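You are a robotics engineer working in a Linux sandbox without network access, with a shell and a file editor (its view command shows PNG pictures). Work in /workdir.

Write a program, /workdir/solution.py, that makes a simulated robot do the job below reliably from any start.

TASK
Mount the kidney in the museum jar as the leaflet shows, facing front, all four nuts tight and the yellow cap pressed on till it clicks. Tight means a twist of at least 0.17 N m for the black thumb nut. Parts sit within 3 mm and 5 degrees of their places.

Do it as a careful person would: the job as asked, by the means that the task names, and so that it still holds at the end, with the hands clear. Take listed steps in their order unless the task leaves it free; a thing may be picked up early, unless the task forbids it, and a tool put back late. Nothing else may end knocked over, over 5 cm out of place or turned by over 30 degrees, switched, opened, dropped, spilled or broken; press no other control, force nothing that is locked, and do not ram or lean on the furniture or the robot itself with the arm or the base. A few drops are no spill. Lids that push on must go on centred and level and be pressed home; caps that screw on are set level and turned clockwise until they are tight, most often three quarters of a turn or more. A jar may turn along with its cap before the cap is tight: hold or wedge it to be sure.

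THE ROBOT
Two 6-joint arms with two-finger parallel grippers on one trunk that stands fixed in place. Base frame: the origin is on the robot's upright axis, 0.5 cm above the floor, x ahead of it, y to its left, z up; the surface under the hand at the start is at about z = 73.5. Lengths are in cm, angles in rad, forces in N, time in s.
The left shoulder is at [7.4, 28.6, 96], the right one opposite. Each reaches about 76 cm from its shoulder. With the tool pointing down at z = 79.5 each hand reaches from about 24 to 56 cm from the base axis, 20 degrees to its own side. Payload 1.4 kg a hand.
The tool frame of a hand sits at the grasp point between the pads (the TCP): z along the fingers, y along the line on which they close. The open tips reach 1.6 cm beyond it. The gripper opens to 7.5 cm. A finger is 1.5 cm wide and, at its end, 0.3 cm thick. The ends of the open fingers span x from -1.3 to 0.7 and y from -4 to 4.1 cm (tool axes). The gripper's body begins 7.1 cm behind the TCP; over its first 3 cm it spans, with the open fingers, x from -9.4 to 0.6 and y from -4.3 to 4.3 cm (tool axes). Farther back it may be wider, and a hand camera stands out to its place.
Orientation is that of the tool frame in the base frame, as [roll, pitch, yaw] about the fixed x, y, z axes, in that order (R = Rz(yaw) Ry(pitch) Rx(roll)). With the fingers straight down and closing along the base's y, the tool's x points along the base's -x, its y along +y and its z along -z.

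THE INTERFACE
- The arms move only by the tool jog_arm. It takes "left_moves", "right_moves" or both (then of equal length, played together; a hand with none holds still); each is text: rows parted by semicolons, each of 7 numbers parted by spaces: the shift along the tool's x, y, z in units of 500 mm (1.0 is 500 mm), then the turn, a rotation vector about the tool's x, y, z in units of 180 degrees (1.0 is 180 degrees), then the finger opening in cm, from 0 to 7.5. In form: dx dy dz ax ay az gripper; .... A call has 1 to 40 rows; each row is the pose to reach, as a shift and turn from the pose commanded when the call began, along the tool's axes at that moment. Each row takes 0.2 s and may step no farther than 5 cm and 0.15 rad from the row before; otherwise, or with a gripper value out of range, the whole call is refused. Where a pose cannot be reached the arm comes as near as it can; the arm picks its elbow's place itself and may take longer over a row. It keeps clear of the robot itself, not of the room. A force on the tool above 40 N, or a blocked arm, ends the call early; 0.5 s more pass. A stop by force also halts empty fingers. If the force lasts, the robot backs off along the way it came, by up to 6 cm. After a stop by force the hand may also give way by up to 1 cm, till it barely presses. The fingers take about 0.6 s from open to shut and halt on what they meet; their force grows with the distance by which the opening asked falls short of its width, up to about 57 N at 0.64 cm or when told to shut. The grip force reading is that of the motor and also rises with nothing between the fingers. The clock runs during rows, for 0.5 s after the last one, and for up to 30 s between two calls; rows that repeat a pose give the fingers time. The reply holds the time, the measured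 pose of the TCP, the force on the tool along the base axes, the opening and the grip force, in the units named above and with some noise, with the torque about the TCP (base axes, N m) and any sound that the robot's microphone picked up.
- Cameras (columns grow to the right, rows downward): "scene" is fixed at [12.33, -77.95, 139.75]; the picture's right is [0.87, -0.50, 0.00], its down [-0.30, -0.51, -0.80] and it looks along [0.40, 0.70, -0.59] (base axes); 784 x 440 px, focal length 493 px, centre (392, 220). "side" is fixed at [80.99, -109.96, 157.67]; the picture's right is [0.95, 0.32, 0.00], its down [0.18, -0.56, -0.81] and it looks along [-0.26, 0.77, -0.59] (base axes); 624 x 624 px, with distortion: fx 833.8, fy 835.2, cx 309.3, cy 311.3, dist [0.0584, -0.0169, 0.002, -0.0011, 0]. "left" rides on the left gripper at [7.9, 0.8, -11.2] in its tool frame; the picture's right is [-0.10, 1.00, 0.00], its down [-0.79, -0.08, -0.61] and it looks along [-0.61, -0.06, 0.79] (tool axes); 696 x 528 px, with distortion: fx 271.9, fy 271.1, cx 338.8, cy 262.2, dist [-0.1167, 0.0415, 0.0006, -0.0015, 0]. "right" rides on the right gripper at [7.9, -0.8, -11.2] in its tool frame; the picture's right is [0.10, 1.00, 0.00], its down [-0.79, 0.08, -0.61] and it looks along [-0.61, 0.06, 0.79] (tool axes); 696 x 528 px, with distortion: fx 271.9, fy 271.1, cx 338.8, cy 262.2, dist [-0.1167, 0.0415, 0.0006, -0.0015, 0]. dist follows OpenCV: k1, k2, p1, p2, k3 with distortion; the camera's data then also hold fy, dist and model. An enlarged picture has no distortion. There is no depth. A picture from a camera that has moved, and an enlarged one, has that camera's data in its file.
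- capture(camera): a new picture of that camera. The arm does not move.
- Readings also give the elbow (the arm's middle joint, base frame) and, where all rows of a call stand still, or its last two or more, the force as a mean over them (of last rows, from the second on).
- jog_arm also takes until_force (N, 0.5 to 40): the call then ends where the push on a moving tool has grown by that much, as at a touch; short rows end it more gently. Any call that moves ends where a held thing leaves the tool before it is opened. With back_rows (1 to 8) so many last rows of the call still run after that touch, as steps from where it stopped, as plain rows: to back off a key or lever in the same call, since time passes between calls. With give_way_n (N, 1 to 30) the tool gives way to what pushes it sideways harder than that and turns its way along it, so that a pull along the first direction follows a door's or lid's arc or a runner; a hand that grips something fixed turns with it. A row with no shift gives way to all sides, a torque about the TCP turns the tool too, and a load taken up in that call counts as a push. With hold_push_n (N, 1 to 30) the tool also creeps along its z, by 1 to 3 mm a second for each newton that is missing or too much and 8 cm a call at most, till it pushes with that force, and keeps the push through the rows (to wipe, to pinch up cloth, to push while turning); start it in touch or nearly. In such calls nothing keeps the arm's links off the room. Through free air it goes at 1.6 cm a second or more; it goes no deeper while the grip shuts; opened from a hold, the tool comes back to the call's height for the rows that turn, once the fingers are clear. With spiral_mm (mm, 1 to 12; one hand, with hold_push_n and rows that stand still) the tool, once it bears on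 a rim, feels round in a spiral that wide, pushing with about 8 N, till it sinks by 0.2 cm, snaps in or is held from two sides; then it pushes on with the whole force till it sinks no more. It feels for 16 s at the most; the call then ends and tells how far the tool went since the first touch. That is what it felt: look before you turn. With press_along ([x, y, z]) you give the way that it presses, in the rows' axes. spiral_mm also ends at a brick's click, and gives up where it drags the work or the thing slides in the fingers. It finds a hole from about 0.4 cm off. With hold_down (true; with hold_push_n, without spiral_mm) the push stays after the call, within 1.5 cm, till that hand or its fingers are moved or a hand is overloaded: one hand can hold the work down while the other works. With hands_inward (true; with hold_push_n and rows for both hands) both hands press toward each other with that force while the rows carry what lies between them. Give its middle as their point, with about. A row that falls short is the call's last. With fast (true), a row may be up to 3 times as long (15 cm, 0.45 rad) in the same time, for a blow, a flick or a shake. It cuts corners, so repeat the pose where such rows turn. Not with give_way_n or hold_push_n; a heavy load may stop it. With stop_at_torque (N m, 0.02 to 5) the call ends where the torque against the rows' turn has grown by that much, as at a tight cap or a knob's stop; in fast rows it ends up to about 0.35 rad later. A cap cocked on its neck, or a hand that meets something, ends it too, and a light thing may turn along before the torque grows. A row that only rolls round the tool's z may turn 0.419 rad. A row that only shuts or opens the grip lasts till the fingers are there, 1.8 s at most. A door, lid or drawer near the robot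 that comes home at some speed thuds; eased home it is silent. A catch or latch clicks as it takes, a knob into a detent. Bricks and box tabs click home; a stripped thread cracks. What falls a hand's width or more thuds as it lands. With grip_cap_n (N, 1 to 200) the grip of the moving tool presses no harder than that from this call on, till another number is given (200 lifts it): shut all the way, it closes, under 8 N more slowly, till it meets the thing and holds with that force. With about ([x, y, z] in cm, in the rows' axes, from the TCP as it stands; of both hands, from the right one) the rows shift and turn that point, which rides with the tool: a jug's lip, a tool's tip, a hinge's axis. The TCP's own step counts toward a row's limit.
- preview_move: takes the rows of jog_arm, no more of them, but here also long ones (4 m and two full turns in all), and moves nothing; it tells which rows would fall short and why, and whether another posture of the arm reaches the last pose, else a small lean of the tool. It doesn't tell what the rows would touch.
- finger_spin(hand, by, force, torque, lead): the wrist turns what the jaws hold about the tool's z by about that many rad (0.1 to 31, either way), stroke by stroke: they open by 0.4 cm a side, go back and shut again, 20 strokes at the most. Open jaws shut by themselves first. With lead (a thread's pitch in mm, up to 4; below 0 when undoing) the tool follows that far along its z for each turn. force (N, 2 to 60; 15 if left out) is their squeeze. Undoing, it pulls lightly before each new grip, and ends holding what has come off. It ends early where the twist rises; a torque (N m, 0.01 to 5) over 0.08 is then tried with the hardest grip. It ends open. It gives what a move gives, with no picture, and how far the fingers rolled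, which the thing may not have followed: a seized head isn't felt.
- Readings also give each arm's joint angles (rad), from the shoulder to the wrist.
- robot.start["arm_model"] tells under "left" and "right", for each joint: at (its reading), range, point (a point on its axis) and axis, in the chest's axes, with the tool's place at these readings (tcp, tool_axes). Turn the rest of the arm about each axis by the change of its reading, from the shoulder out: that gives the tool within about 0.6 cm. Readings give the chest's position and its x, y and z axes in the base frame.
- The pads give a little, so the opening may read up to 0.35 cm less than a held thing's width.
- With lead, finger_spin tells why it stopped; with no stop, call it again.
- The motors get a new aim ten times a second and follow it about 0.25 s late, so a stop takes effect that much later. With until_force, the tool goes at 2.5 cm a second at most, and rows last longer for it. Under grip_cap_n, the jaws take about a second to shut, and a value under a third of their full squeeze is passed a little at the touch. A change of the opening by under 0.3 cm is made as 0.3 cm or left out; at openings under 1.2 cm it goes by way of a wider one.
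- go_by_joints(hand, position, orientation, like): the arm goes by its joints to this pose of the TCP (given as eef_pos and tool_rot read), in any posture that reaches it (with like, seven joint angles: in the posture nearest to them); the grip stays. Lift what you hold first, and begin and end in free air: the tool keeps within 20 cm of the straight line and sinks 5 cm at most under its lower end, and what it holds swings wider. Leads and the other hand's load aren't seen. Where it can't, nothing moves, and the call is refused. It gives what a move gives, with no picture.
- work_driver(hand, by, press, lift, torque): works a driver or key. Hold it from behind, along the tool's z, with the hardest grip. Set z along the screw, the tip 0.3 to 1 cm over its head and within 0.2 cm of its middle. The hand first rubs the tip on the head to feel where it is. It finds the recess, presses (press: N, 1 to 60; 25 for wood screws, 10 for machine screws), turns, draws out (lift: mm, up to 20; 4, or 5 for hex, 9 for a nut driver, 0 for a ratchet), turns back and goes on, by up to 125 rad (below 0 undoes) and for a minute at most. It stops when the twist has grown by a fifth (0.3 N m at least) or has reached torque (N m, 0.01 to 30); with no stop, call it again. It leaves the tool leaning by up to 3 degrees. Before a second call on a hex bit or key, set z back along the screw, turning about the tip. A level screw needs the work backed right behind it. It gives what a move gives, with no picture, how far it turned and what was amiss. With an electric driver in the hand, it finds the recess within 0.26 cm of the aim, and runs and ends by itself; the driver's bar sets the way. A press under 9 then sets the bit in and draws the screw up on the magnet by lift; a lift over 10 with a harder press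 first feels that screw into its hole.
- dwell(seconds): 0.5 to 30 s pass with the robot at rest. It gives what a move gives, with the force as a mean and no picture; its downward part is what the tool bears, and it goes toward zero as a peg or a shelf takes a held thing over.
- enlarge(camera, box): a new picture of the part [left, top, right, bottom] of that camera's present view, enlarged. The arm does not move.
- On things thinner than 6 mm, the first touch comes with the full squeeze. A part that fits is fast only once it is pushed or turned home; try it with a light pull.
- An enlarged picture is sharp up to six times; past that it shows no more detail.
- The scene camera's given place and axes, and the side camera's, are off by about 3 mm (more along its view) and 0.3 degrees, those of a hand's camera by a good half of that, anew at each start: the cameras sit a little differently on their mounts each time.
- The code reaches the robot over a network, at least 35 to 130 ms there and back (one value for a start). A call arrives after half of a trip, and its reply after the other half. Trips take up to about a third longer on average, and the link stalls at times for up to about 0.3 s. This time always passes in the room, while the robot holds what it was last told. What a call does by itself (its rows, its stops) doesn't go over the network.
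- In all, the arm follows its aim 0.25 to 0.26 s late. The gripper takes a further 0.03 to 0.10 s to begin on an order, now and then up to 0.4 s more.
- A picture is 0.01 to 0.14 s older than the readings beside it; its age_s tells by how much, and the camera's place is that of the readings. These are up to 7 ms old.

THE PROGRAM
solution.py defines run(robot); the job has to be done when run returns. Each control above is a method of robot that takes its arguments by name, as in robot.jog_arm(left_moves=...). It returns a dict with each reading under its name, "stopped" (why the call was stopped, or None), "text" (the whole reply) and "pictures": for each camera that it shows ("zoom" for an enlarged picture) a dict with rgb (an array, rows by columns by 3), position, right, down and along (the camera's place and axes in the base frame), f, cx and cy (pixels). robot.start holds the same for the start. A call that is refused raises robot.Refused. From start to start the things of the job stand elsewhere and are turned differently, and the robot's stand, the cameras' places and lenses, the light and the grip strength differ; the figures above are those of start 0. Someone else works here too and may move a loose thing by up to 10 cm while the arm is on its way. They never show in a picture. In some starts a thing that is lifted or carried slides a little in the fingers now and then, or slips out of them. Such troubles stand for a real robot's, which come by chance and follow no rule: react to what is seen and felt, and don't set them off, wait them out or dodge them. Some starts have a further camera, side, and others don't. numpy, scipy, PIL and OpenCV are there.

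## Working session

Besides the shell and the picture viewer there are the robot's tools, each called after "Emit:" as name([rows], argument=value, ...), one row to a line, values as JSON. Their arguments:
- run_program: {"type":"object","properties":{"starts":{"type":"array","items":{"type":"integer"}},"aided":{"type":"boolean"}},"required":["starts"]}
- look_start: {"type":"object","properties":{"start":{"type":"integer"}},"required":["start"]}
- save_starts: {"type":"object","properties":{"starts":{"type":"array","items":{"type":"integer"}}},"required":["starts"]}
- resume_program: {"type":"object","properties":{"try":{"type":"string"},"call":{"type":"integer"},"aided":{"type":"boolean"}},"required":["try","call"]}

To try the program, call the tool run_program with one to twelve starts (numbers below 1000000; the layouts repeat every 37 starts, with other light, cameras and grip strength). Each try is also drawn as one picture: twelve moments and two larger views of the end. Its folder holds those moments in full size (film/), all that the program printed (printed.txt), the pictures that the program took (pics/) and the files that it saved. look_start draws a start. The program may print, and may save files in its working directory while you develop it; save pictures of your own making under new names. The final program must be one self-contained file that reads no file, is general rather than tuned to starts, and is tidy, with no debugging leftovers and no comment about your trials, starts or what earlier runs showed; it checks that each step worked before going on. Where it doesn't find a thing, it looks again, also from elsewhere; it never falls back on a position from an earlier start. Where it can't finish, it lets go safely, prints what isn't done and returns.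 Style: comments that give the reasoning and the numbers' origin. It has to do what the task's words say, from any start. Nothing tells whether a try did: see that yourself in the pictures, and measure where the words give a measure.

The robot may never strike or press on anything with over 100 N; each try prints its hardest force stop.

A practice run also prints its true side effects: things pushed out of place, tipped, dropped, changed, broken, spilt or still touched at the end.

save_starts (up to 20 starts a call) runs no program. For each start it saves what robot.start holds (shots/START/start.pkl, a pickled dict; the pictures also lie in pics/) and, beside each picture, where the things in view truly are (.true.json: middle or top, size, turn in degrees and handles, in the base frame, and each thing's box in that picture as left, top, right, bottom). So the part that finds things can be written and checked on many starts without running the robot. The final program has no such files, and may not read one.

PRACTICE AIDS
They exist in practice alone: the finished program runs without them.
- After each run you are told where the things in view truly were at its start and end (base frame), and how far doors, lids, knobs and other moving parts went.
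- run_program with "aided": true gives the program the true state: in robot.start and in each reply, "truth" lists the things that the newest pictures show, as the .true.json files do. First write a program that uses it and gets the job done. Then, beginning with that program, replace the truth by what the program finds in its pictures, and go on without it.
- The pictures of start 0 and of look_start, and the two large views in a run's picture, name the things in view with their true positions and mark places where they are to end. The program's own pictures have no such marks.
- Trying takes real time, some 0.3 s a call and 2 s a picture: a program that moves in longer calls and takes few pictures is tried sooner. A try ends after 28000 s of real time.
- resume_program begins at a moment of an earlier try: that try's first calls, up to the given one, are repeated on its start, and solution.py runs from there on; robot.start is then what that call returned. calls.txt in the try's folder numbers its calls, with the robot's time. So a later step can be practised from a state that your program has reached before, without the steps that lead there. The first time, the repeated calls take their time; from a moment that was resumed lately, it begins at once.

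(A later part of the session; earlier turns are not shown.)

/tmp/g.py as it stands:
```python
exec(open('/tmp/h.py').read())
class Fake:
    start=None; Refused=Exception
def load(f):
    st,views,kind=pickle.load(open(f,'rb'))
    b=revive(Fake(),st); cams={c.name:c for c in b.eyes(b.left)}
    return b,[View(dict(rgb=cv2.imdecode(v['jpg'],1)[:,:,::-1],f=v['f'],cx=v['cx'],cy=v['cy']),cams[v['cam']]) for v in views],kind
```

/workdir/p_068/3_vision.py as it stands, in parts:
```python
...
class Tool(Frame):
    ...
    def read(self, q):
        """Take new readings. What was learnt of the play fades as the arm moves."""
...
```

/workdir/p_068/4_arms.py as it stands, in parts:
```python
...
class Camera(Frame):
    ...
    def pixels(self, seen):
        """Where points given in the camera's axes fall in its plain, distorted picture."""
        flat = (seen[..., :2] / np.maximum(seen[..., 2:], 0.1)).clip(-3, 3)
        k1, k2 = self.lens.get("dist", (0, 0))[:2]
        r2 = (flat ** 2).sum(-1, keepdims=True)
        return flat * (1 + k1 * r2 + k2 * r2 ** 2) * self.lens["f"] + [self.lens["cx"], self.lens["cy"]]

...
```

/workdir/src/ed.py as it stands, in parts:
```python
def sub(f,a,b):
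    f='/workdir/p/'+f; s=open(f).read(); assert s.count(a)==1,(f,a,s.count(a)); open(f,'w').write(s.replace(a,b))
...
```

Emit:
run_program(starts=[1,3,5,7,9,11,13,15,17,19,21,23])

```text
start 1: the program ran to its end; ended at 109 s after 102 calls; force stops 0; side effects: none; picture: runs/069_start1/film.png
truly, at the start (base frame, cm): blue backing plate middle [60.4, 19.0, 80.7], turned -66.0 degrees; kidney mount middle [53.9, 16.1, 80.7], turned -66.0 degrees; red fibre gasket middle [38.1, 20.3, 75.9], turned -87.0 degrees; clear jar lid middle [65.1, -30.7, 75.8], turned 169.0 degrees; black thumb nut middle [34.9, -16.2, 75.0], turned 149.0 degrees; black thumb nut middle [40.0, -24.8, 75.0], turned -8.0 degrees; black thumb nut middle [47.5, -26.7, 75.0], turned -2.0 degrees; black thumb nut middle [43.7, -30.6, 75.0], turned -1.0 degrees; yellow filler cap middle [51.1, -34.7, 75.1], turned 16.0 degrees; gasket rest middle [38.1, 20.3, 75.0], turned -87.0 degrees; museum jar middle [53.6, -7.4, 82.7], turned -79.0 degrees; plate holder middle [57.1, 17.5, 76.0], turned -66.0 degrees
truly, at the end (base frame, cm): blue backing plate middle [66.9, 21.8, 76.3], turned -71.0 degrees; kidney mount middle [47.1, 13.0, 75.3], turned -65.0 degrees; red fibre gasket middle [37.0, 20.1, 75.9], turned -100.0 degrees; clear jar lid middle [65.1, -30.7, 75.8], turned 169.0 degrees; black thumb nut middle [34.9, -16.2, 75.0], turned 149.0 degrees; black thumb nut middle [40.0, -24.8, 75.0], turned -8.0 degrees; black thumb nut middle [47.5, -26.7, 75.0], turned -2.0 degrees; black thumb nut middle [43.7, -30.6, 75.0], turned -1.0 degrees; yellow filler cap middle [51.1, -34.7, 75.1], turned 16.0 degrees; gasket rest middle [38.1, 20.3, 75.0],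 turned -87.0 degrees; museum jar middle [53.6, -7.4, 82.7], turned -79.0 degrees
drop blue plate 3.0 (-0.45 3.27 4.89 | -1.5 1.1 0.1)
drop kidney mount 5.9 (-0.57 -2.88 8.16 | -0.5 1.8 0.2)

start 3: the program ran to its end; ended at 174 s after 146 calls; force stops 0; side effects: none; picture: runs/069_start3/film.png
truly, at the start (base frame, cm): blue backing plate middle [68.9, 21.7, 81.2], turned -94.0 degrees; kidney mount middle [61.8, 22.2, 81.2], turned -94.0 degrees; red fibre gasket middle [35.8, 31.5, 76.4], turned -119.0 degrees; clear jar lid middle [59.5, -14.2, 76.2], turned -155.0 degrees; black thumb nut middle [39.4, -12.5, 75.5], turned 24.0 degrees; black thumb nut middle [35.1, -22.7, 75.5], turned 9.0 degrees; black thumb nut middle [35.5, -2.5, 75.5], turned -37.0 degrees; black thumb nut middle [31.9, -8.2, 75.5], turned -21.0 degrees; yellow filler cap middle [37.3, -33.1, 75.6], turned -45.0 degrees; museum jar middle [49.9, 5.3, 83.2], turned -82.0 degrees; gasket rest middle [35.8, 31.5, 75.5], turned -119.0 degrees
truly, at the end (base frame, cm): blue backing plate middle [63.1, 23.4, 81.2], turned -65.0 degrees; kidney mount middle [53.2, 18.8, 75.9], turned -29.0 degrees; red fibre gasket middle [35.8, 31.5, 76.4], turned -119.0 degrees; clear jar lid middle [59.5, -14.2, 76.2], turned -155.0 degrees; black thumb nut middle [39.4, -12.5, 75.5], turned 24.0 degrees; black thumb nut middle [35.1, -22.7, 75.5], turned 9.0 degrees; black thumb nut middle [35.5, -2.5, 75.5], turned -37.0 degrees; black thumb nut middle [31.9, -8.2, 75.5], turned -21.0 degrees; yellow filler cap middle [37.3, -33.1, 75.6], turned -45.0 degrees; gasket rest middle [35.8, 31.5, 75.5], turned -119.0 degrees; museum jar middle [49.9, 5.3, 83.2],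 turned -82.0 degrees
drop blue plate 6.4 (-1.94 1.10 8.30 | -1.3 1.0 0.3)
drop kidney mount 7.5 (-1.76 -4.20 9.37 | 0.1 1.9 0.0)

start 5: the program ran to its end; ended at 122 s after 112 calls; force stops 0; side effects: none; picture: runs/069_start5/film.png
truly, at the start (base frame, cm): blue backing plate middle [52.6, 28.0, 79.5], turned -52.0 degrees; kidney mount middle [47.0, 23.7, 79.5], turned -52.0 degrees; red fibre gasket middle [34.2, 19.4, 74.7], turned -72.0 degrees; clear jar lid middle [78.5, -15.4, 74.5], turned -133.0 degrees; black thumb nut middle [48.7, -4.5, 73.8], turned 68.0 degrees; black thumb nut middle [52.4, -25.2, 73.8], turned 125.0 degrees; black thumb nut middle [65.1, -8.8, 73.8], turned -33.0 degrees; black thumb nut middle [50.7, -19.2, 73.8], turned 12.0 degrees; yellow filler cap middle [57.9, -23.8, 73.9], turned -110.0 degrees; gasket rest middle [34.2, 19.4, 73.8], turned -72.0 degrees; plate holder middle [49.7, 25.8, 74.8], turned -52.0 degrees; museum jar middle [57.1, 3.3, 81.5], turned -60.0 degrees
truly, at the end (base frame, cm): blue backing plate middle [52.4, 28.3, 79.5], turned -52.0 degrees; kidney mount middle [42.6, 20.8, 75.8], turned -50.0 degrees; red fibre gasket middle [33.7, 19.2, 74.7], turned -73.0 degrees; clear jar lid middle [78.5, -15.4, 74.5], turned -133.0 degrees; black thumb nut middle [48.7, -4.5, 73.8], turned 68.0 degrees; black thumb nut middle [52.4, -25.2, 73.8], turned 125.0 degrees; black thumb nut middle [65.1, -8.8, 73.8], turned -33.0 degrees; black thumb nut middle [50.7, -19.2, 73.8], turned 12.0 degrees; yellow filler cap middle [57.9, -23.8, 73.9], turned -110.0 degrees; gasket rest middle [34.2, 19.4, 73.8], turned -72.0 degrees; plate holder middle [49.7, 25.8, 74.8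], turned -52.0 degrees
drop blue plate 3.9 (-0.36 3.54 5.45 | -1.5 1.5 -0.0)
drop kidney mount 3.7 (-0.88 -2.85 6.05 | 0.2 2.2 0.3)

start 7: the program ran to its end; ended at 150 s after 136 calls; force stops 0; side effects: none; picture: runs/069_start7/film.png
truly, at the start (base frame, cm): blue backing plate middle [66.4, 21.6, 80.1], turned -81.0 degrees; kidney mount middle [59.4, 20.4, 80.1], turned -81.0 degrees; red fibre gasket middle [39.4, 30.3, 75.3], turned -111.0 degrees; clear jar lid middle [55.4, -32.8, 75.1], turned 145.0 degrees; black thumb nut middle [35.3, -14.9, 74.4], turned 17.0 degrees; black thumb nut middle [31.0, -8.3, 74.4], turned 56.0 degrees; black thumb nut middle [42.0, -13.4, 74.4], turned 124.0 degrees; black thumb nut middle [30.3, -16.2, 74.4], turned -31.0 degrees; yellow filler cap middle [41.9, -23.2, 74.5], turned -16.0 degrees; museum jar middle [49.7, 1.4, 82.1], turned -92.0 degrees; gasket rest middle [39.4, 30.3, 74.4], turned -111.0 degrees; plate holder middle [62.9, 21.0, 75.4], turned -81.0 degrees
truly, at the end (base frame, cm): blue backing plate middle [71.4, 25.2, 75.8], turned -65.0 degrees; kidney mount middle [54.6, 29.3, 79.2], turned 143.0 degrees; red fibre gasket middle [39.4, 30.3, 75.3], turned -111.0 degrees; clear jar lid middle [55.4, -32.8, 75.1], turned 145.0 degrees; black thumb nut middle [35.3, -14.9, 74.4], turned 17.0 degrees; black thumb nut middle [31.0, -8.3, 74.4], turned 56.0 degrees; black thumb nut middle [42.0, -13.4, 74.4], turned 124.0 degrees; black thumb nut middle [30.3, -16.2, 74.4], turned -31.0 degrees; yellow filler cap middle [41.9, -23.2, 74.5], turned -16.0 degrees; gasket rest middle [39.4, 30.3, 74.4], turned -111.0 degrees; museum jar middle [49.7, 1.4, 82.1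], turned -92.0 degrees
drop blue plate 2.4 (-0.55 3.04 4.17 | -1.1 1.3 0.0)
drop kidney mount 4.9 (-0.74 -2.27 6.06 | -0.5 1.8 0.3)

start 9: the program ran to its end; ended at 167 s after 147 calls; force stops 0; side effects: jar backing on the floor; picture: runs/069_start9/film.png
truly, at the start (base frame, cm): blue backing plate middle [66.2, 25.8, 79.9], turned -106.0 degrees; kidney mount middle [59.4, 27.8, 79.8], turned -106.0 degrees; red fibre gasket middle [45.4, 21.9, 75.1], turned -89.0 degrees; clear jar lid middle [72.2, -23.7, 74.9], turned -25.0 degrees; black thumb nut middle [47.0, -9.6, 74.2], turned -18.0 degrees; black thumb nut middle [45.9, -20.4, 74.2], turned 8.0 degrees; black thumb nut middle [47.8, -4.3, 74.2], turned -2.0 degrees; black thumb nut middle [54.5, -22.4, 74.2], turned 39.0 degrees; yellow filler cap middle [51.4, -36.2, 74.3], turned 114.0 degrees; gasket rest middle [45.4, 21.9, 74.2], turned -89.0 degrees; museum jar middle [59.9, 2.2, 81.8], turned -88.0 degrees; plate holder middle [62.7, 26.8, 75.2], turned -106.0 degrees
truly, at the end (base frame, cm): blue backing plate middle [57.2, 39.1, -0.3], turned -124.0 degrees; kidney mount middle [57.2, 22.6, 75.4], turned -54.0 degrees; red fibre gasket middle [45.4, 21.9, 75.1], turned -89.0 degrees; clear jar lid middle [72.2, -23.7, 74.9], turned -25.0 degrees; black thumb nut middle [47.0, -9.6, 74.2], turned -18.0 degrees; black thumb nut middle [45.9, -20.4, 74.2], turned 8.0 degrees; black thumb nut middle [47.8, -4.3, 74.2], turned -2.0 degrees; black thumb nut middle [54.5, -22.4, 74.2], turned 39.0 degrees; yellow filler cap middle [51.4, -36.2, 74.3], turned 114.0 degrees; gasket rest middle [45.4, 21.9, 74.2], turned -89.0 degrees
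drop blue plate 9.7 (-0.25 3.40 11.67 | -2.1 1.1 0.7)
drop kidney mount 4.4 (-0.18 -1.99 5.44 | -1.0 1.9 0.8)

start 11: the program ran to its end; ended at 156 s after 133 calls; force stops 0; side effects: none; picture: runs/069_start11/film.png
truly, at the start (base frame, cm): blue backing plate middle [56.8, 16.5, 80.8], turned -93.0 degrees; kidney mount middle [49.8, 16.8, 80.8], turned -93.0 degrees; red fibre gasket middle [38.1, 13.2, 76.0], turned -96.0 degrees; clear jar lid middle [51.5, -31.5, 75.9], turned 99.0 degrees; black thumb nut middle [28.8, -23.3, 75.1], turned 23.0 degrees; black thumb nut middle [34.0, -35.2, 75.1], turned 0.0 degrees; black thumb nut middle [34.6, -25.3, 75.1], turned 77.0 degrees; black thumb nut middle [38.0, -30.5, 75.1], turned -30.0 degrees; yellow filler cap middle [42.4, -44.3, 75.2], turned 134.0 degrees; gasket rest middle [38.1, 13.2, 75.1], turned -96.0 degrees; museum jar middle [48.2, -7.5, 82.8], turned -96.0 degrees; plate holder middle [53.3, 16.7, 76.1], turned -93.0 degrees
truly, at the end (base frame, cm): blue backing plate middle [64.2, 17.0, 75.1], turned -88.0 degrees; kidney mount middle [45.6, 18.4, 76.5], turned -156.0 degrees; red fibre gasket middle [36.5, 12.5, 76.0], turned -79.0 degrees; clear jar lid middle [51.5, -31.5, 75.9], turned 99.0 degrees; black thumb nut middle [28.8, -23.3, 75.1], turned 23.0 degrees; black thumb nut middle [34.0, -35.2, 75.1], turned 0.0 degrees; black thumb nut middle [34.6, -25.3, 75.1], turned 77.0 degrees; black thumb nut middle [38.0, -30.5, 75.1], turned -30.0 degrees; yellow filler cap middle [42.4, -44.3, 75.2], turned 134.0 degrees; gasket rest middle [38.1, 13.2, 75.1], turned -96.0 degrees; museum jar middle [48.2, -7.5, 82.8], turned -96.0 degrees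; plate holder middle [53.1, 16.5, 76.1], turned -89.0 degrees
drop blue plate 5.3 (-0.01 3.31 8.04 | -0.9 0.1 0.0)
drop kidney mount 9.6 (1.74 -3.00 9.63 | -0.1 1.8 -0.8)

start 13: the program crashed; ended at 114 s after 104 calls; force stops 0; side effects: jar backing is still touched; jar mount is still touched; jar mount does not stay where it was left; picture: runs/069_start13/film.png
truly, at the start (base frame, cm): blue backing plate middle [62.9, 24.6, 80.3], turned -63.0 degrees; kidney mount middle [56.6, 21.3, 80.3], turned -63.0 degrees; red fibre gasket middle [38.3, 27.5, 75.5], turned -55.0 degrees; clear jar lid middle [61.8, -32.4, 75.3], turned -66.0 degrees; black thumb nut middle [50.7, -12.2, 74.6], turned 3.0 degrees; black thumb nut middle [35.0, -18.9, 74.6], turned -140.0 degrees; black thumb nut middle [55.2, -16.5, 74.6], turned 10.0 degrees; black thumb nut middle [51.0, -20.7, 74.6], turned 115.0 degrees; yellow filler cap middle [49.0, -33.7, 74.7], turned -30.0 degrees; gasket rest middle [38.3, 27.5, 74.6], turned -55.0 degrees; museum jar middle [51.3, 0.1, 82.3], turned -83.0 degrees; plate holder middle [59.7, 22.9, 75.6], turned -63.0 degrees
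truly, at the end (base frame, cm): blue backing plate middle [58.3, 22.6, 82.2], turned -63.0 degrees; kidney mount middle [56.7, 21.3, 80.5], turned -63.0 degrees; red fibre gasket middle [38.3, 27.5, 75.5], turned -55.0 degrees; clear jar lid middle [61.8, -32.4, 75.3], turned -66.0 degrees; black thumb nut middle [50.7, -12.2, 74.6], turned 3.0 degrees; black thumb nut middle [35.0, -18.9, 74.6], turned -140.0 degrees; black thumb nut middle [55.2, -16.5, 74.6], turned 10.0 degrees; black thumb nut middle [51.0, -20.7, 74.6], turned 115.0 degrees; yellow filler cap middle [49.0, -33.7, 74.7], turned -30.0 degrees; plate holder middle [59.7, 22.9, 75.6], turned -63.0 degrees; museum jar middle [51.3, 0.1, 82.3], turned -83.0 degrees; gasket rest middle [38.3, 27.5, 74.6], turned -55.0 degrees
drop blue plate 5.8 (-0.10 3.94 8.24 | -0.3 0.8 0.3)
Traceback (most recent call last):
  File "solution.py", line 2497, in run
    try: b.fit_sheet(sheet)
         ~~~~~~~~~~~^^^^^^^
  File "solution.py", line 2102, in fit_sheet
    self.fit(fitting)
    ~~~~~~~~^^^^^^^^^
  File "solution.py", line 2085, in fit
    arm = arm or self.fetch(replace(fitting, things=[thing]) if thing else fitting)
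                 ~~~~~~~~~~^^^^^^^^^^^^^^^^^^^^^^^^^^^^^^^^^^^^^^^^^^^^^^^^^^^^^^^^
  File "solution.py", line 1551, in fetch
    self.take_up(arm, thing, grip, fitting)
    ~~~~~~~~~~~~^^^^^^^^^^^^^^^^^^^^^^^^^^^
  File "solution.py", line 1563, in take_up
    self.pinch(arm, thing, fitting.width, fitting.force)
    ~~~~~~~~~~^^^^^^^^^^^^^^^^^^^^^^^^^^^^^^^^^^^^^^^^^^
  File "solution.py", line 1543, in pinch
    raise Trouble(f"the fingers shut to {arm.width:.2f} cm on the {thing.name}")
<run_path>.Trouble: the fingers shut to 1.01 cm on the kidney mount

start 15: the program ran to its end; ended at 190 s after 168 calls; force stops 0; side effects: none; picture: runs/069_start15/film.png
truly, at the start (base frame, cm): blue backing plate middle [75.7, 19.1, 81.1], turned -74.0 degrees; kidney mount middle [68.9, 17.2, 81.0], turned -74.0 degrees; red fibre gasket middle [51.7, 24.3, 76.3], turned -101.0 degrees; clear jar lid middle [58.5, -29.7, 76.1], turned 81.0 degrees; black thumb nut middle [50.5, -20.9, 75.4], turned -17.0 degrees; black thumb nut middle [40.0, -9.7, 75.4], turned -46.0 degrees; black thumb nut middle [44.2, -15.4, 75.4], turned -179.0 degrees; black thumb nut middle [42.1, -28.1, 75.4], turned 104.0 degrees; yellow filler cap middle [47.7, -28.9, 75.5], turned 136.0 degrees; molar tooth middle [50.6, -62.7, 78.0], turned -103.0 degrees; incisor tooth middle [49.3, -68.4, 78.3], turned -103.0 degrees; premolar tooth middle [48.0, -74.0, 78.1], turned -103.0 degrees; gasket rest middle [51.7, 24.3, 75.4], turned -101.0 degrees; canine tooth middle [57.1, -64.2, 78.5], turned -103.0 degrees; tooth holder middle [51.9, -71.9, 76.5], turned -103.0 degrees; molar tooth middle [55.8, -69.8, 78.0], turned -103.0 degrees
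truly, at the end (base frame, cm): blue backing plate middle [75.9, 20.4, 82.4], turned -60.0 degrees; kidney mount middle [68.6, 15.8, 81.0], turned -50.0 degrees; red fibre gasket middle [51.7, 24.3, 76.3], turned -101.0 degrees; clear jar lid middle [58.5, -29.7, 76.1], turned 81.0 degrees; black thumb nut middle [50.5, -20.9, 75.4], turned -17.0 degrees; black thumb nut middle [40.0, -9.7, 75.4], turned -46.0 degrees; black thumb nut middle [44.2, -15.4, 75.4], turned -179.0 degrees; black thumb nut middle [42.1, -28.1, 75.4], turned 104.0 degrees; yellow filler cap middle [47.7, -28.9, 75.5], turned 136.0 degrees; gasket rest middle [51.7, 24.3, 75.4], turned -101.0 degrees
drop blue plate 8.4 (-2.35 3.29 9.31 | -2.3 2.1 0.6)
drop kidney mount 3.1 (-0.73 -2.57 3.43 | -0.4 2.9 0.8)

start 17: the program ran to its end; ended at 173 s after 149 calls; force stops 0; side effects: none; picture: runs/069_start17/film.png
truly, at the start (base frame, cm): blue backing plate middle [66.9, 23.0, 80.6], turned -105.0 degrees; kidney mount middle [60.1, 24.7, 80.6], turned -105.0 degrees; red fibre gasket middle [37.3, 25.6, 75.8], turned -87.0 degrees; clear jar lid middle [67.8, -24.1, 75.6], turned -80.0 degrees; black thumb nut middle [33.9, -16.2, 74.9], turned -3.0 degrees; black thumb nut middle [38.7, -23.1, 74.9], turned -123.0 degrees; black thumb nut middle [34.1, -3.6, 74.9], turned 28.0 degrees; black thumb nut middle [33.3, -10.6, 74.9], turned -27.0 degrees; yellow filler cap middle [41.3, -30.4, 75.0], turned 134.0 degrees; gasket rest middle [37.3, 25.6, 74.9], turned -87.0 degrees; museum jar middle [51.2, 2.0, 82.5], turned -85.0 degrees
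truly, at the end (base frame, cm): blue backing plate middle [63.5, 38.1, 74.4], turned 11.0 degrees; kidney mount middle [50.1, 19.1, 75.2], turned -65.0 degrees; red fibre gasket middle [37.3, 25.6, 75.8], turned -87.0 degrees; clear jar lid middle [67.8, -24.1, 75.6], turned -80.0 degrees; black thumb nut middle [33.9, -16.2, 74.9], turned -3.0 degrees; black thumb nut middle [38.7, -23.1, 74.9], turned -123.0 degrees; black thumb nut middle [34.1, -3.6, 74.9], turned 28.0 degrees; black thumb nut middle [33.3, -10.6, 74.9], turned -27.0 degrees; yellow filler cap middle [41.3, -30.4, 75.0], turned 134.0 degrees; gasket rest middle [37.3, 25.6, 74.9], turned -87.0 degrees; museum jar middle [51.2, 2.0, 82.5], turned -85.0 degrees
drop blue plate 7.3 (-0.80 1.83 8.30 | -1.4 0.5 0.3)
drop kidney mount 3.1 (-1.06 -4.41 5.69 | 0.1 1.1 -0.1)

start 19: the program ran to its end; ended at 180 s after 140 calls; force stops 0; side effects: none; picture: runs/069_start19/film.png
truly, at the start (base frame, cm): blue backing plate middle [62.5, 22.5, 80.8], turned -121.0 degrees; kidney mount middle [56.4, 26.1, 80.7], turned -121.0 degrees; red fibre gasket middle [41.8, 29.9, 76.0], turned -87.0 degrees; clear jar lid middle [50.5, -28.2, 75.8], turned 55.0 degrees; black thumb nut middle [33.9, -4.6, 75.1], turned -24.0 degrees; black thumb nut middle [47.6, -11.8, 75.1], turned -36.0 degrees; black thumb nut middle [38.4, -10.8, 75.1], turned 18.0 degrees; black thumb nut middle [32.0, -13.4, 75.1], turned 7.0 degrees; yellow filler cap middle [38.2, -17.7, 75.2], turned 24.0 degrees; molar tooth middle [49.4, -54.8, 77.7], turned -96.0 degrees; incisor tooth middle [48.8, -60.5, 78.0], turned -96.0 degrees; gasket rest middle [41.8, 29.9, 75.1], turned -87.0 degrees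; premolar tooth middle [48.2, -66.3, 77.8], turned -96.0 degrees; canine tooth middle [55.9, -55.4, 78.2], turned -96.0 degrees; molar tooth middle [55.4, -61.2, 77.7], turned -96.0 degrees; tooth holder middle [51.8, -63.8, 76.2], turned -96.0 degrees
truly, at the end (base frame, cm): blue backing plate middle [56.3, 38.8, 79.5], turned -89.0 degrees; kidney mount middle [47.8, 18.0, 75.4], turned -79.0 degrees; red fibre gasket middle [41.0, 31.2, 76.0], turned -84.0 degrees; clear jar lid middle [50.5, -28.2, 75.8], turned 55.0 degrees; black thumb nut middle [33.9, -4.6, 75.1], turned -24.0 degrees; black thumb nut middle [47.6, -11.8, 75.1], turned -36.0 degrees; black thumb nut middle [38.4, -10.8, 75.1], turned 18.0 degrees; black thumb nut middle [32.0, -13.4, 75.1], turned 7.0 degrees; yellow filler cap middle [38.2, -17.7, 75.2], turned 24.0 degrees; gasket rest middle [41.8, 30.0, 75.1], turned -87.0 degrees; museum jar middle [49.6, 4.8, 82.7], turned -96.0 degrees
drop blue plate 9.2 (-1.45 1.46 11.64 | -1.0 1.0 0.4)
drop kidney mount 5.3 (-0.77 -3.81 6.82 | 0.4 1.4 -0.1)

start 21: the program ran to its end; ended at 164 s after 147 calls; force stops 0; side effects: none; picture: runs/069_start21/film.png
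truly, at the start (base frame, cm): blue backing plate middle [60.5, 16.8, 80.8], turned -110.0 degrees; kidney mount middle [53.9, 19.2, 80.8], turned -110.0 degrees; red fibre gasket middle [39.5, 17.6, 76.0], turned -67.0 degrees; clear jar lid middle [59.6, -32.0, 75.8], turned 46.0 degrees; black thumb nut middle [52.2, -18.5, 75.1], turned -1.0 degrees; black thumb nut middle [37.7, -28.7, 75.1], turned 17.0 degrees; black thumb nut middle [42.0, -13.8, 75.1], turned 31.0 degrees; black thumb nut middle [35.4, -19.9, 75.1], turned 14.0 degrees; yellow filler cap middle [46.0, -37.9, 75.2], turned -43.0 degrees; gasket rest middle [39.5, 17.6, 75.1], turned -67.0 degrees; museum jar middle [54.1, -3.3, 82.8], turned -86.0 degrees; plate holder middle [57.1, 18.0, 76.1], turned -110.0 degrees
truly, at the end (base frame, cm): blue backing plate middle [60.6, 16.9, 80.8], turned -83.0 degrees; kidney mount middle [43.7, 19.3, 75.6], turned -103.0 degrees; red fibre gasket middle [35.5, 16.1, 76.0], turned -56.0 degrees; clear jar lid middle [59.6, -32.0, 75.8], turned 46.0 degrees; black thumb nut middle [52.2, -18.5, 75.1], turned -1.0 degrees; black thumb nut middle [37.7, -28.7, 75.1], turned 17.0 degrees; black thumb nut middle [42.0, -13.8, 75.1], turned 31.0 degrees; black thumb nut middle [35.4, -19.9, 75.1], turned 14.0 degrees; yellow filler cap middle [46.0, -37.9, 75.2], turned -43.0 degrees; gasket rest middle [39.4, 17.7, 75.1], turned -66.0 degrees; museum jar middle [54.1, -3.3, 82.8], turned -86.0 degrees; plate holder middle [57.0, 17.5, 76.1], turned -83.0 degrees
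drop kidney mount 8.0 (-0.27 -2.93 10.02 | -0.6 0.9 -0.1)

start 23: the program ran to its end; ended at 165 s after 143 calls; force stops 0; side effects: none; picture: runs/069_start23/film.png
truly, at the start (base frame, cm): blue backing plate middle [70.4, 12.3, 79.4], turned -79.0 degrees; kidney mount middle [63.4, 10.9, 79.4], turned -79.0 degrees; red fibre gasket middle [41.8, 16.8, 74.6], turned -87.0 degrees; clear jar lid middle [70.5, -9.5, 74.4], turned 175.0 degrees; black thumb nut middle [33.1, -24.6, 73.7], turned -29.0 degrees; black thumb nut middle [39.9, -36.8, 73.7], turned -15.0 degrees; black thumb nut middle [39.4, -18.7, 73.7], turned 3.0 degrees; black thumb nut middle [54.0, -25.0, 73.7], turned -49.0 degrees; yellow filler cap middle [34.5, -45.8, 73.8], turned -17.0 degrees; museum jar middle [53.3, -11.0, 81.4], turned -96.0 degrees; gasket rest middle [41.8, 16.8, 73.7], turned -87.0 degrees
truly, at the end (base frame, cm): blue backing plate middle [76.0, 23.7, 73.7], turned -20.0 degrees; kidney mount middle [62.6, 12.1, 80.5], turned -72.0 degrees; red fibre gasket middle [41.8, 16.8, 74.6], turned -87.0 degrees; clear jar lid middle [70.5, -9.5, 74.4], turned 175.0 degrees; black thumb nut middle [33.1, -24.6, 73.7], turned -29.0 degrees; black thumb nut middle [39.9, -36.8, 73.7], turned -15.0 degrees; black thumb nut middle [39.4, -18.7, 73.7], turned 3.0 degrees; black thumb nut middle [54.0, -25.0, 73.7], turned -49.0 degrees; yellow filler cap middle [34.5, -45.8, 73.8], turned -17.0 degrees; gasket rest middle [41.8, 16.8, 73.7], turned -87.0 degrees; museum jar middle [53.3, -11.0, 81.4], turned -96.0 degrees
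drop blue plate 8.7 (-0.36 3.48 10.58 | -2.1 1.2 0.7)
drop kidney mount 5.4 (-0.49 -2.40 5.26 | -1.5 2.0 1.0)
```

```bash
cd /workdir && python - <<'E'
import cv2,glob,numpy as np
o=[]
for k in 0,1:
  for s in range(1,24,2):
    im=cv2.imread(f'runs/069_start{s}/f{k}_l.jpg')
    im=np.zeros((240,320,3),np.uint8) if im is None else cv2.resize(im[::-1,::-1][40:-100,90:-90],(320,240),interpolation=cv2.INTER_AREA)
    cv2.putText(im,f'{s}.{k}',(4,16),0,0.6,(0,255,255),2); o.append(im)
cv2.imwrite('v/m.jpg',np.vstack([np.hstack(o[i:i+6]) for i in range(0,24,6)]))
E
```

```text
[ WARN:0@0.092] global loadsave.cpp:275 findDecoder imread_('runs/069_start13/f1_l.jpg'): can't open/read file: check file path/integrity
```

View /workdir/v/m.jpg

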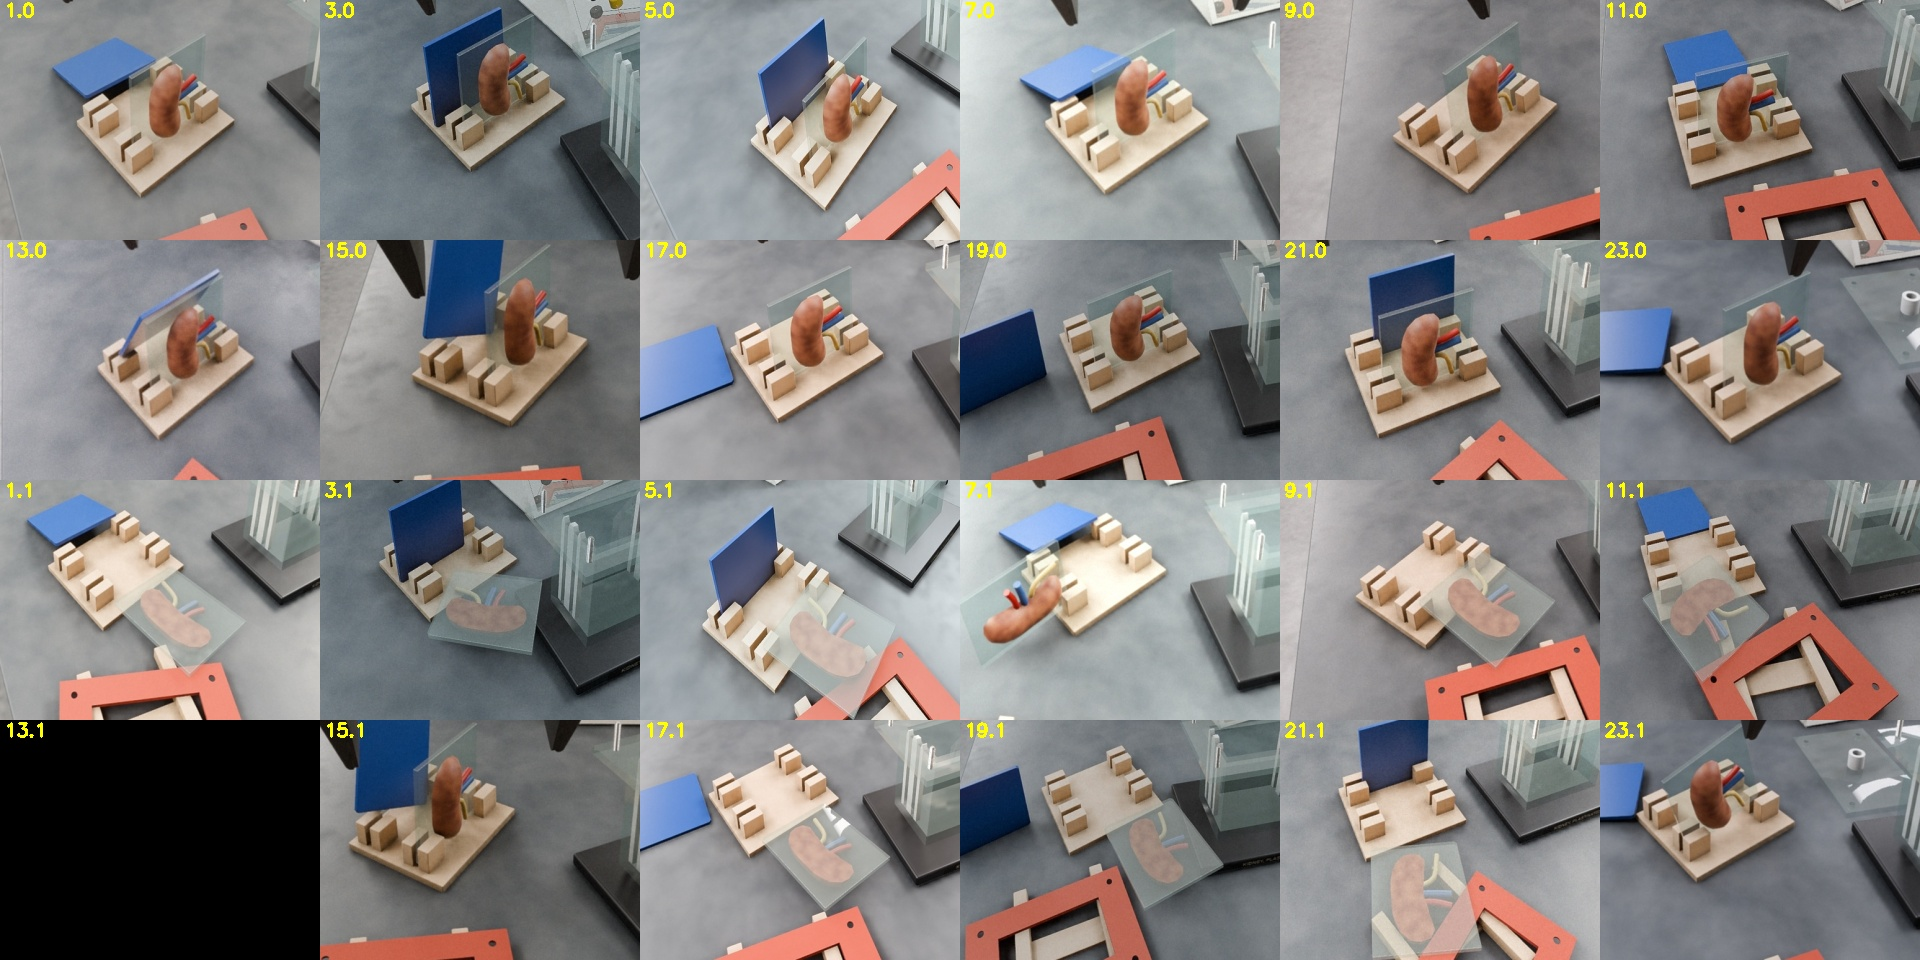

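```bash
cd /workdir && sed -n 56,70p p/3_vision.py && sed -n 119,136p p/3_vision.py && cat > /tmp/a.py <<'E'
exec(open('/tmp/g.py').read())
o=[]
for s,k in ((1,1),(9,1),(21,1),(23,1),(7,0),(13,0)):
  b,views,(name,last)=load('/workdir/runs/069_start%d/f%d.pkl'%(s,k))
  for v in views:
    im=cv2.GaussianBlur(v.rgb.astype(np.float32),(0,0),1.5)+8; im/=np.median(im,(0,1))
    r,g,bl=np.moveaxis(im,2,0)/im.mean(2)
    e=((r-2*g+bl)/0.2 if k else (bl-r)/0.6).clip(0,1)
    o+=[cv2.resize(x,(260,190),interpolation=cv2.INTER_AREA) for x in (v.rgb[:,:,::-1],np.repeat((e*255).astype(np.uint8)[...,None],3,2))]
cv2.imwrite('/workdir/v/m.jpg',np.vstack([np.hstack(o[i:i+6]) for i in range(0,36,6)]))
E
python /tmp/a.py
```

```text
class Thing(Frame):
    def __init__(self, belief, name, shape):
        super().__init__(belief, np.eye(4), None, np.zeros(6))
        self.name, self.shape, self.placed = name, shape, False
        self.round = name in ("nut", "cap")
        self.tracked = True        # whether it is still looked for in pictures

    def may_slide(self, distance):
        """Allow for its having slid and turned by about so much on what it stands on."""
        R = self.value[:3, :3]
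        ways = block_diag(R.T, R.T) * on_table(distance, distance * (norm(R[:2, 2]) / 2 if self.round else 1 / 9))
        self.belief.covariance[np.ix_(self.slots, self.slots)] += ways @ ways.T

class View:
    """An enlarged (hence undistorted) picture. It holds good until its camera moves."""

    def __init__(self, picture, camera):
        self.camera, self.rgb, self.f = camera, picture["rgb"], picture["f"]
        self.centre = np.array([picture["cx"], picture["cy"]]) - 0.5
        self.size = np.array(self.rgb.shape[1::-1])
        self.smooth = cv2.GaussianBlur(self.rgb.astype(np.float32), (0, 0), 0.9)

    def project(self, points):
        seen = apply(inv(self.camera.pose), points)
        return seen[..., :2] / np.maximum(seen[..., 2:], 1e-3) * self.f + self.centre

    def sample(self, pixels):
        u, v = np.moveaxis(pixels.clip(-9, 9999).astype(np.float32), -1, 0)
        return cv2.remap(self.smooth, u, v, cv2.INTER_LINEAR, borderMode=cv2.BORDER_REPLICATE)
```

View /workdir/v/m.jpg

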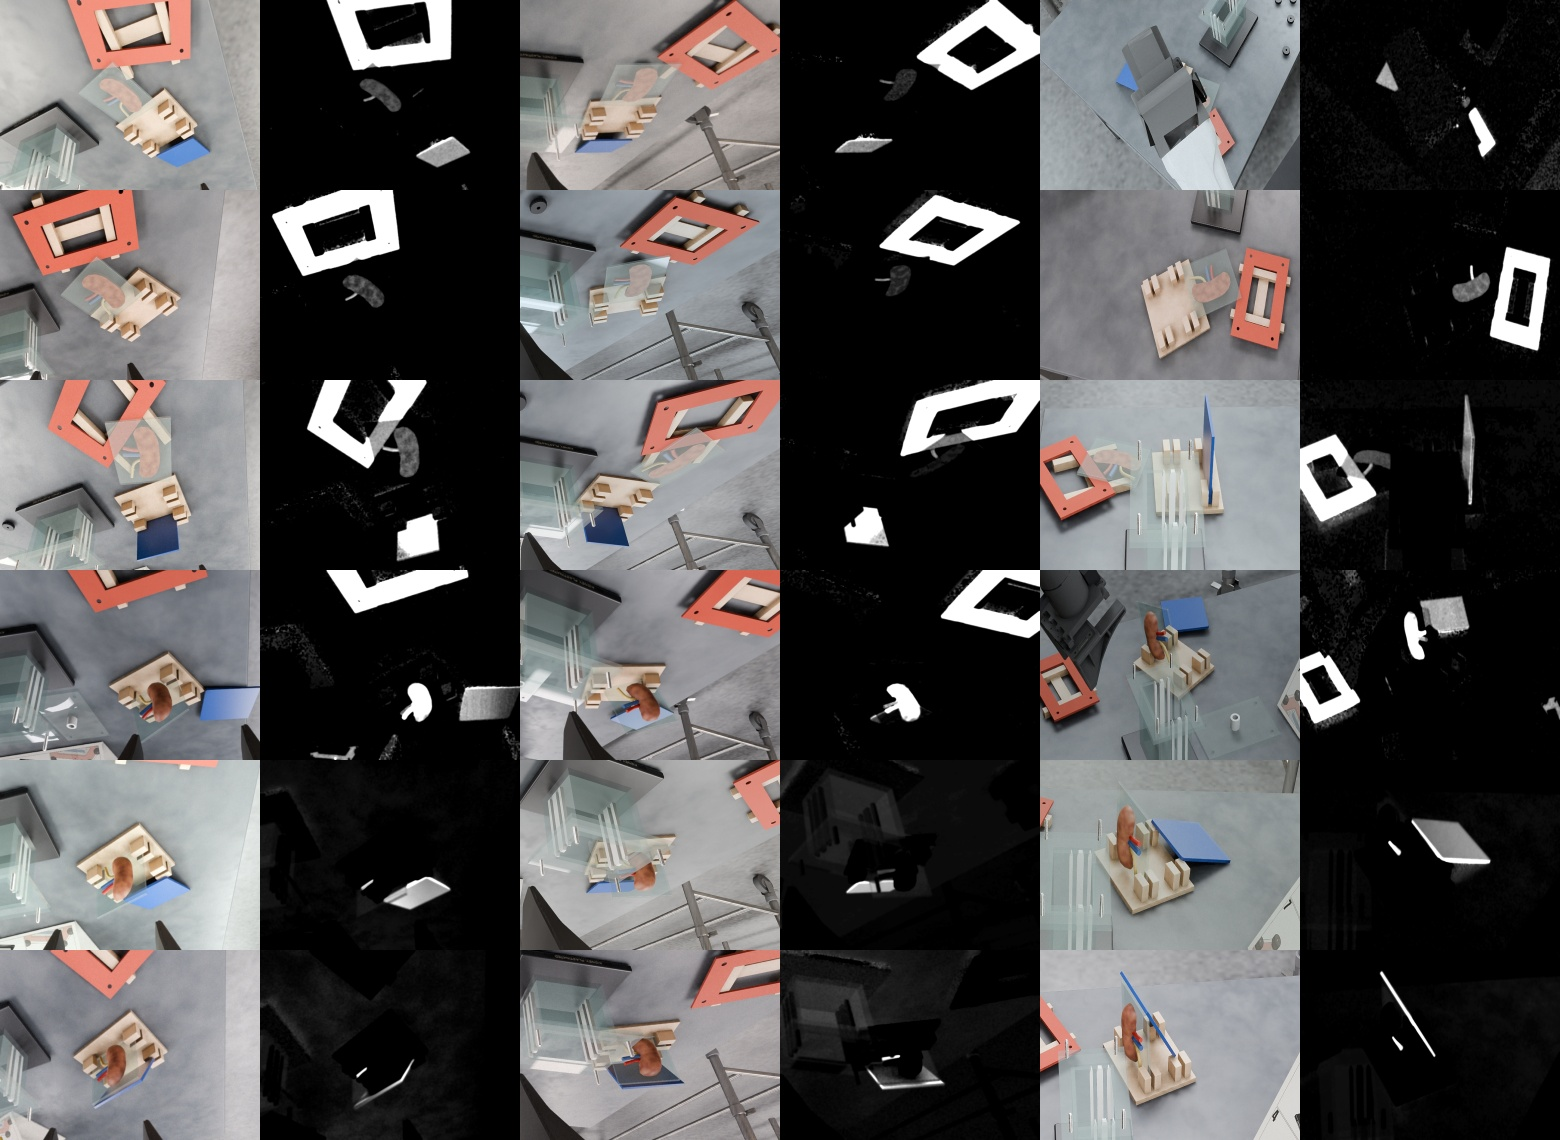

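```bash
cd /workdir && sed -n 59,76p p/1_base.py && tail -5 p/3_vision.py | cat -A | tail -4 | cut -c1-60 && python - <<'E'
import sys; sys.path.insert(0,'src')
from ed import *
sub('3_vision.py','''    def sample(self, pixels):
        u, v = np.moveaxis(pixels.clip(-9, 9999).astype(np.float32), -1, 0)
        return cv2.remap(self.smooth, u, v, cv2.INTER_LINEAR, borderMode=cv2.BORDER_REPLICATE)
''','''
def sample(picture, pixels):
    u, v = np.moveaxis(pixels.clip(-9, 9999).astype(np.float32), -1, 0)
    return cv2.remap(picture, u, v, cv2.INTER_LINEAR, borderMode=cv2.BORDER_REPLICATE)
''')
E
grep -n "\.sample(" p/*.py
```

```text
def apply(T, points):
    """Points (n x 3) carried by a pose, or by each of several poses."""
    return np.asarray(points, float) @ np.swapaxes(T[..., :3, :3], -1, -2) + T[..., None, :3, 3]


def nudge(T, step):
    """T after a shift and a rotation vector, both in its own axes."""
    D = shift(*step[:3])
    D[:3, :3] = Rotation.from_rotvec(step[3:]).as_matrix()
    return T @ D


def gap(A, B):
    """The step that nudges A into B."""
    D = inv(A) @ B
    return np.r_[D[:3, 3], Rotation.from_matrix(D[:3, :3]).as_rotvec()]


            found.append((best[i, j], view.camera, place, YA
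    return [f[1:] for f in sorted(found, key=lambda f: -f[0]
$
$
p/3_vision.py:180:        profile = sum(self.view.sample(line + k * tangent) for k in range(-2, 3)) / 5
p/3_vision.py:397:    flat = view.sample(pixels.reshape(len(MAP_X), len(MAP_Y), 2)) + 8
```

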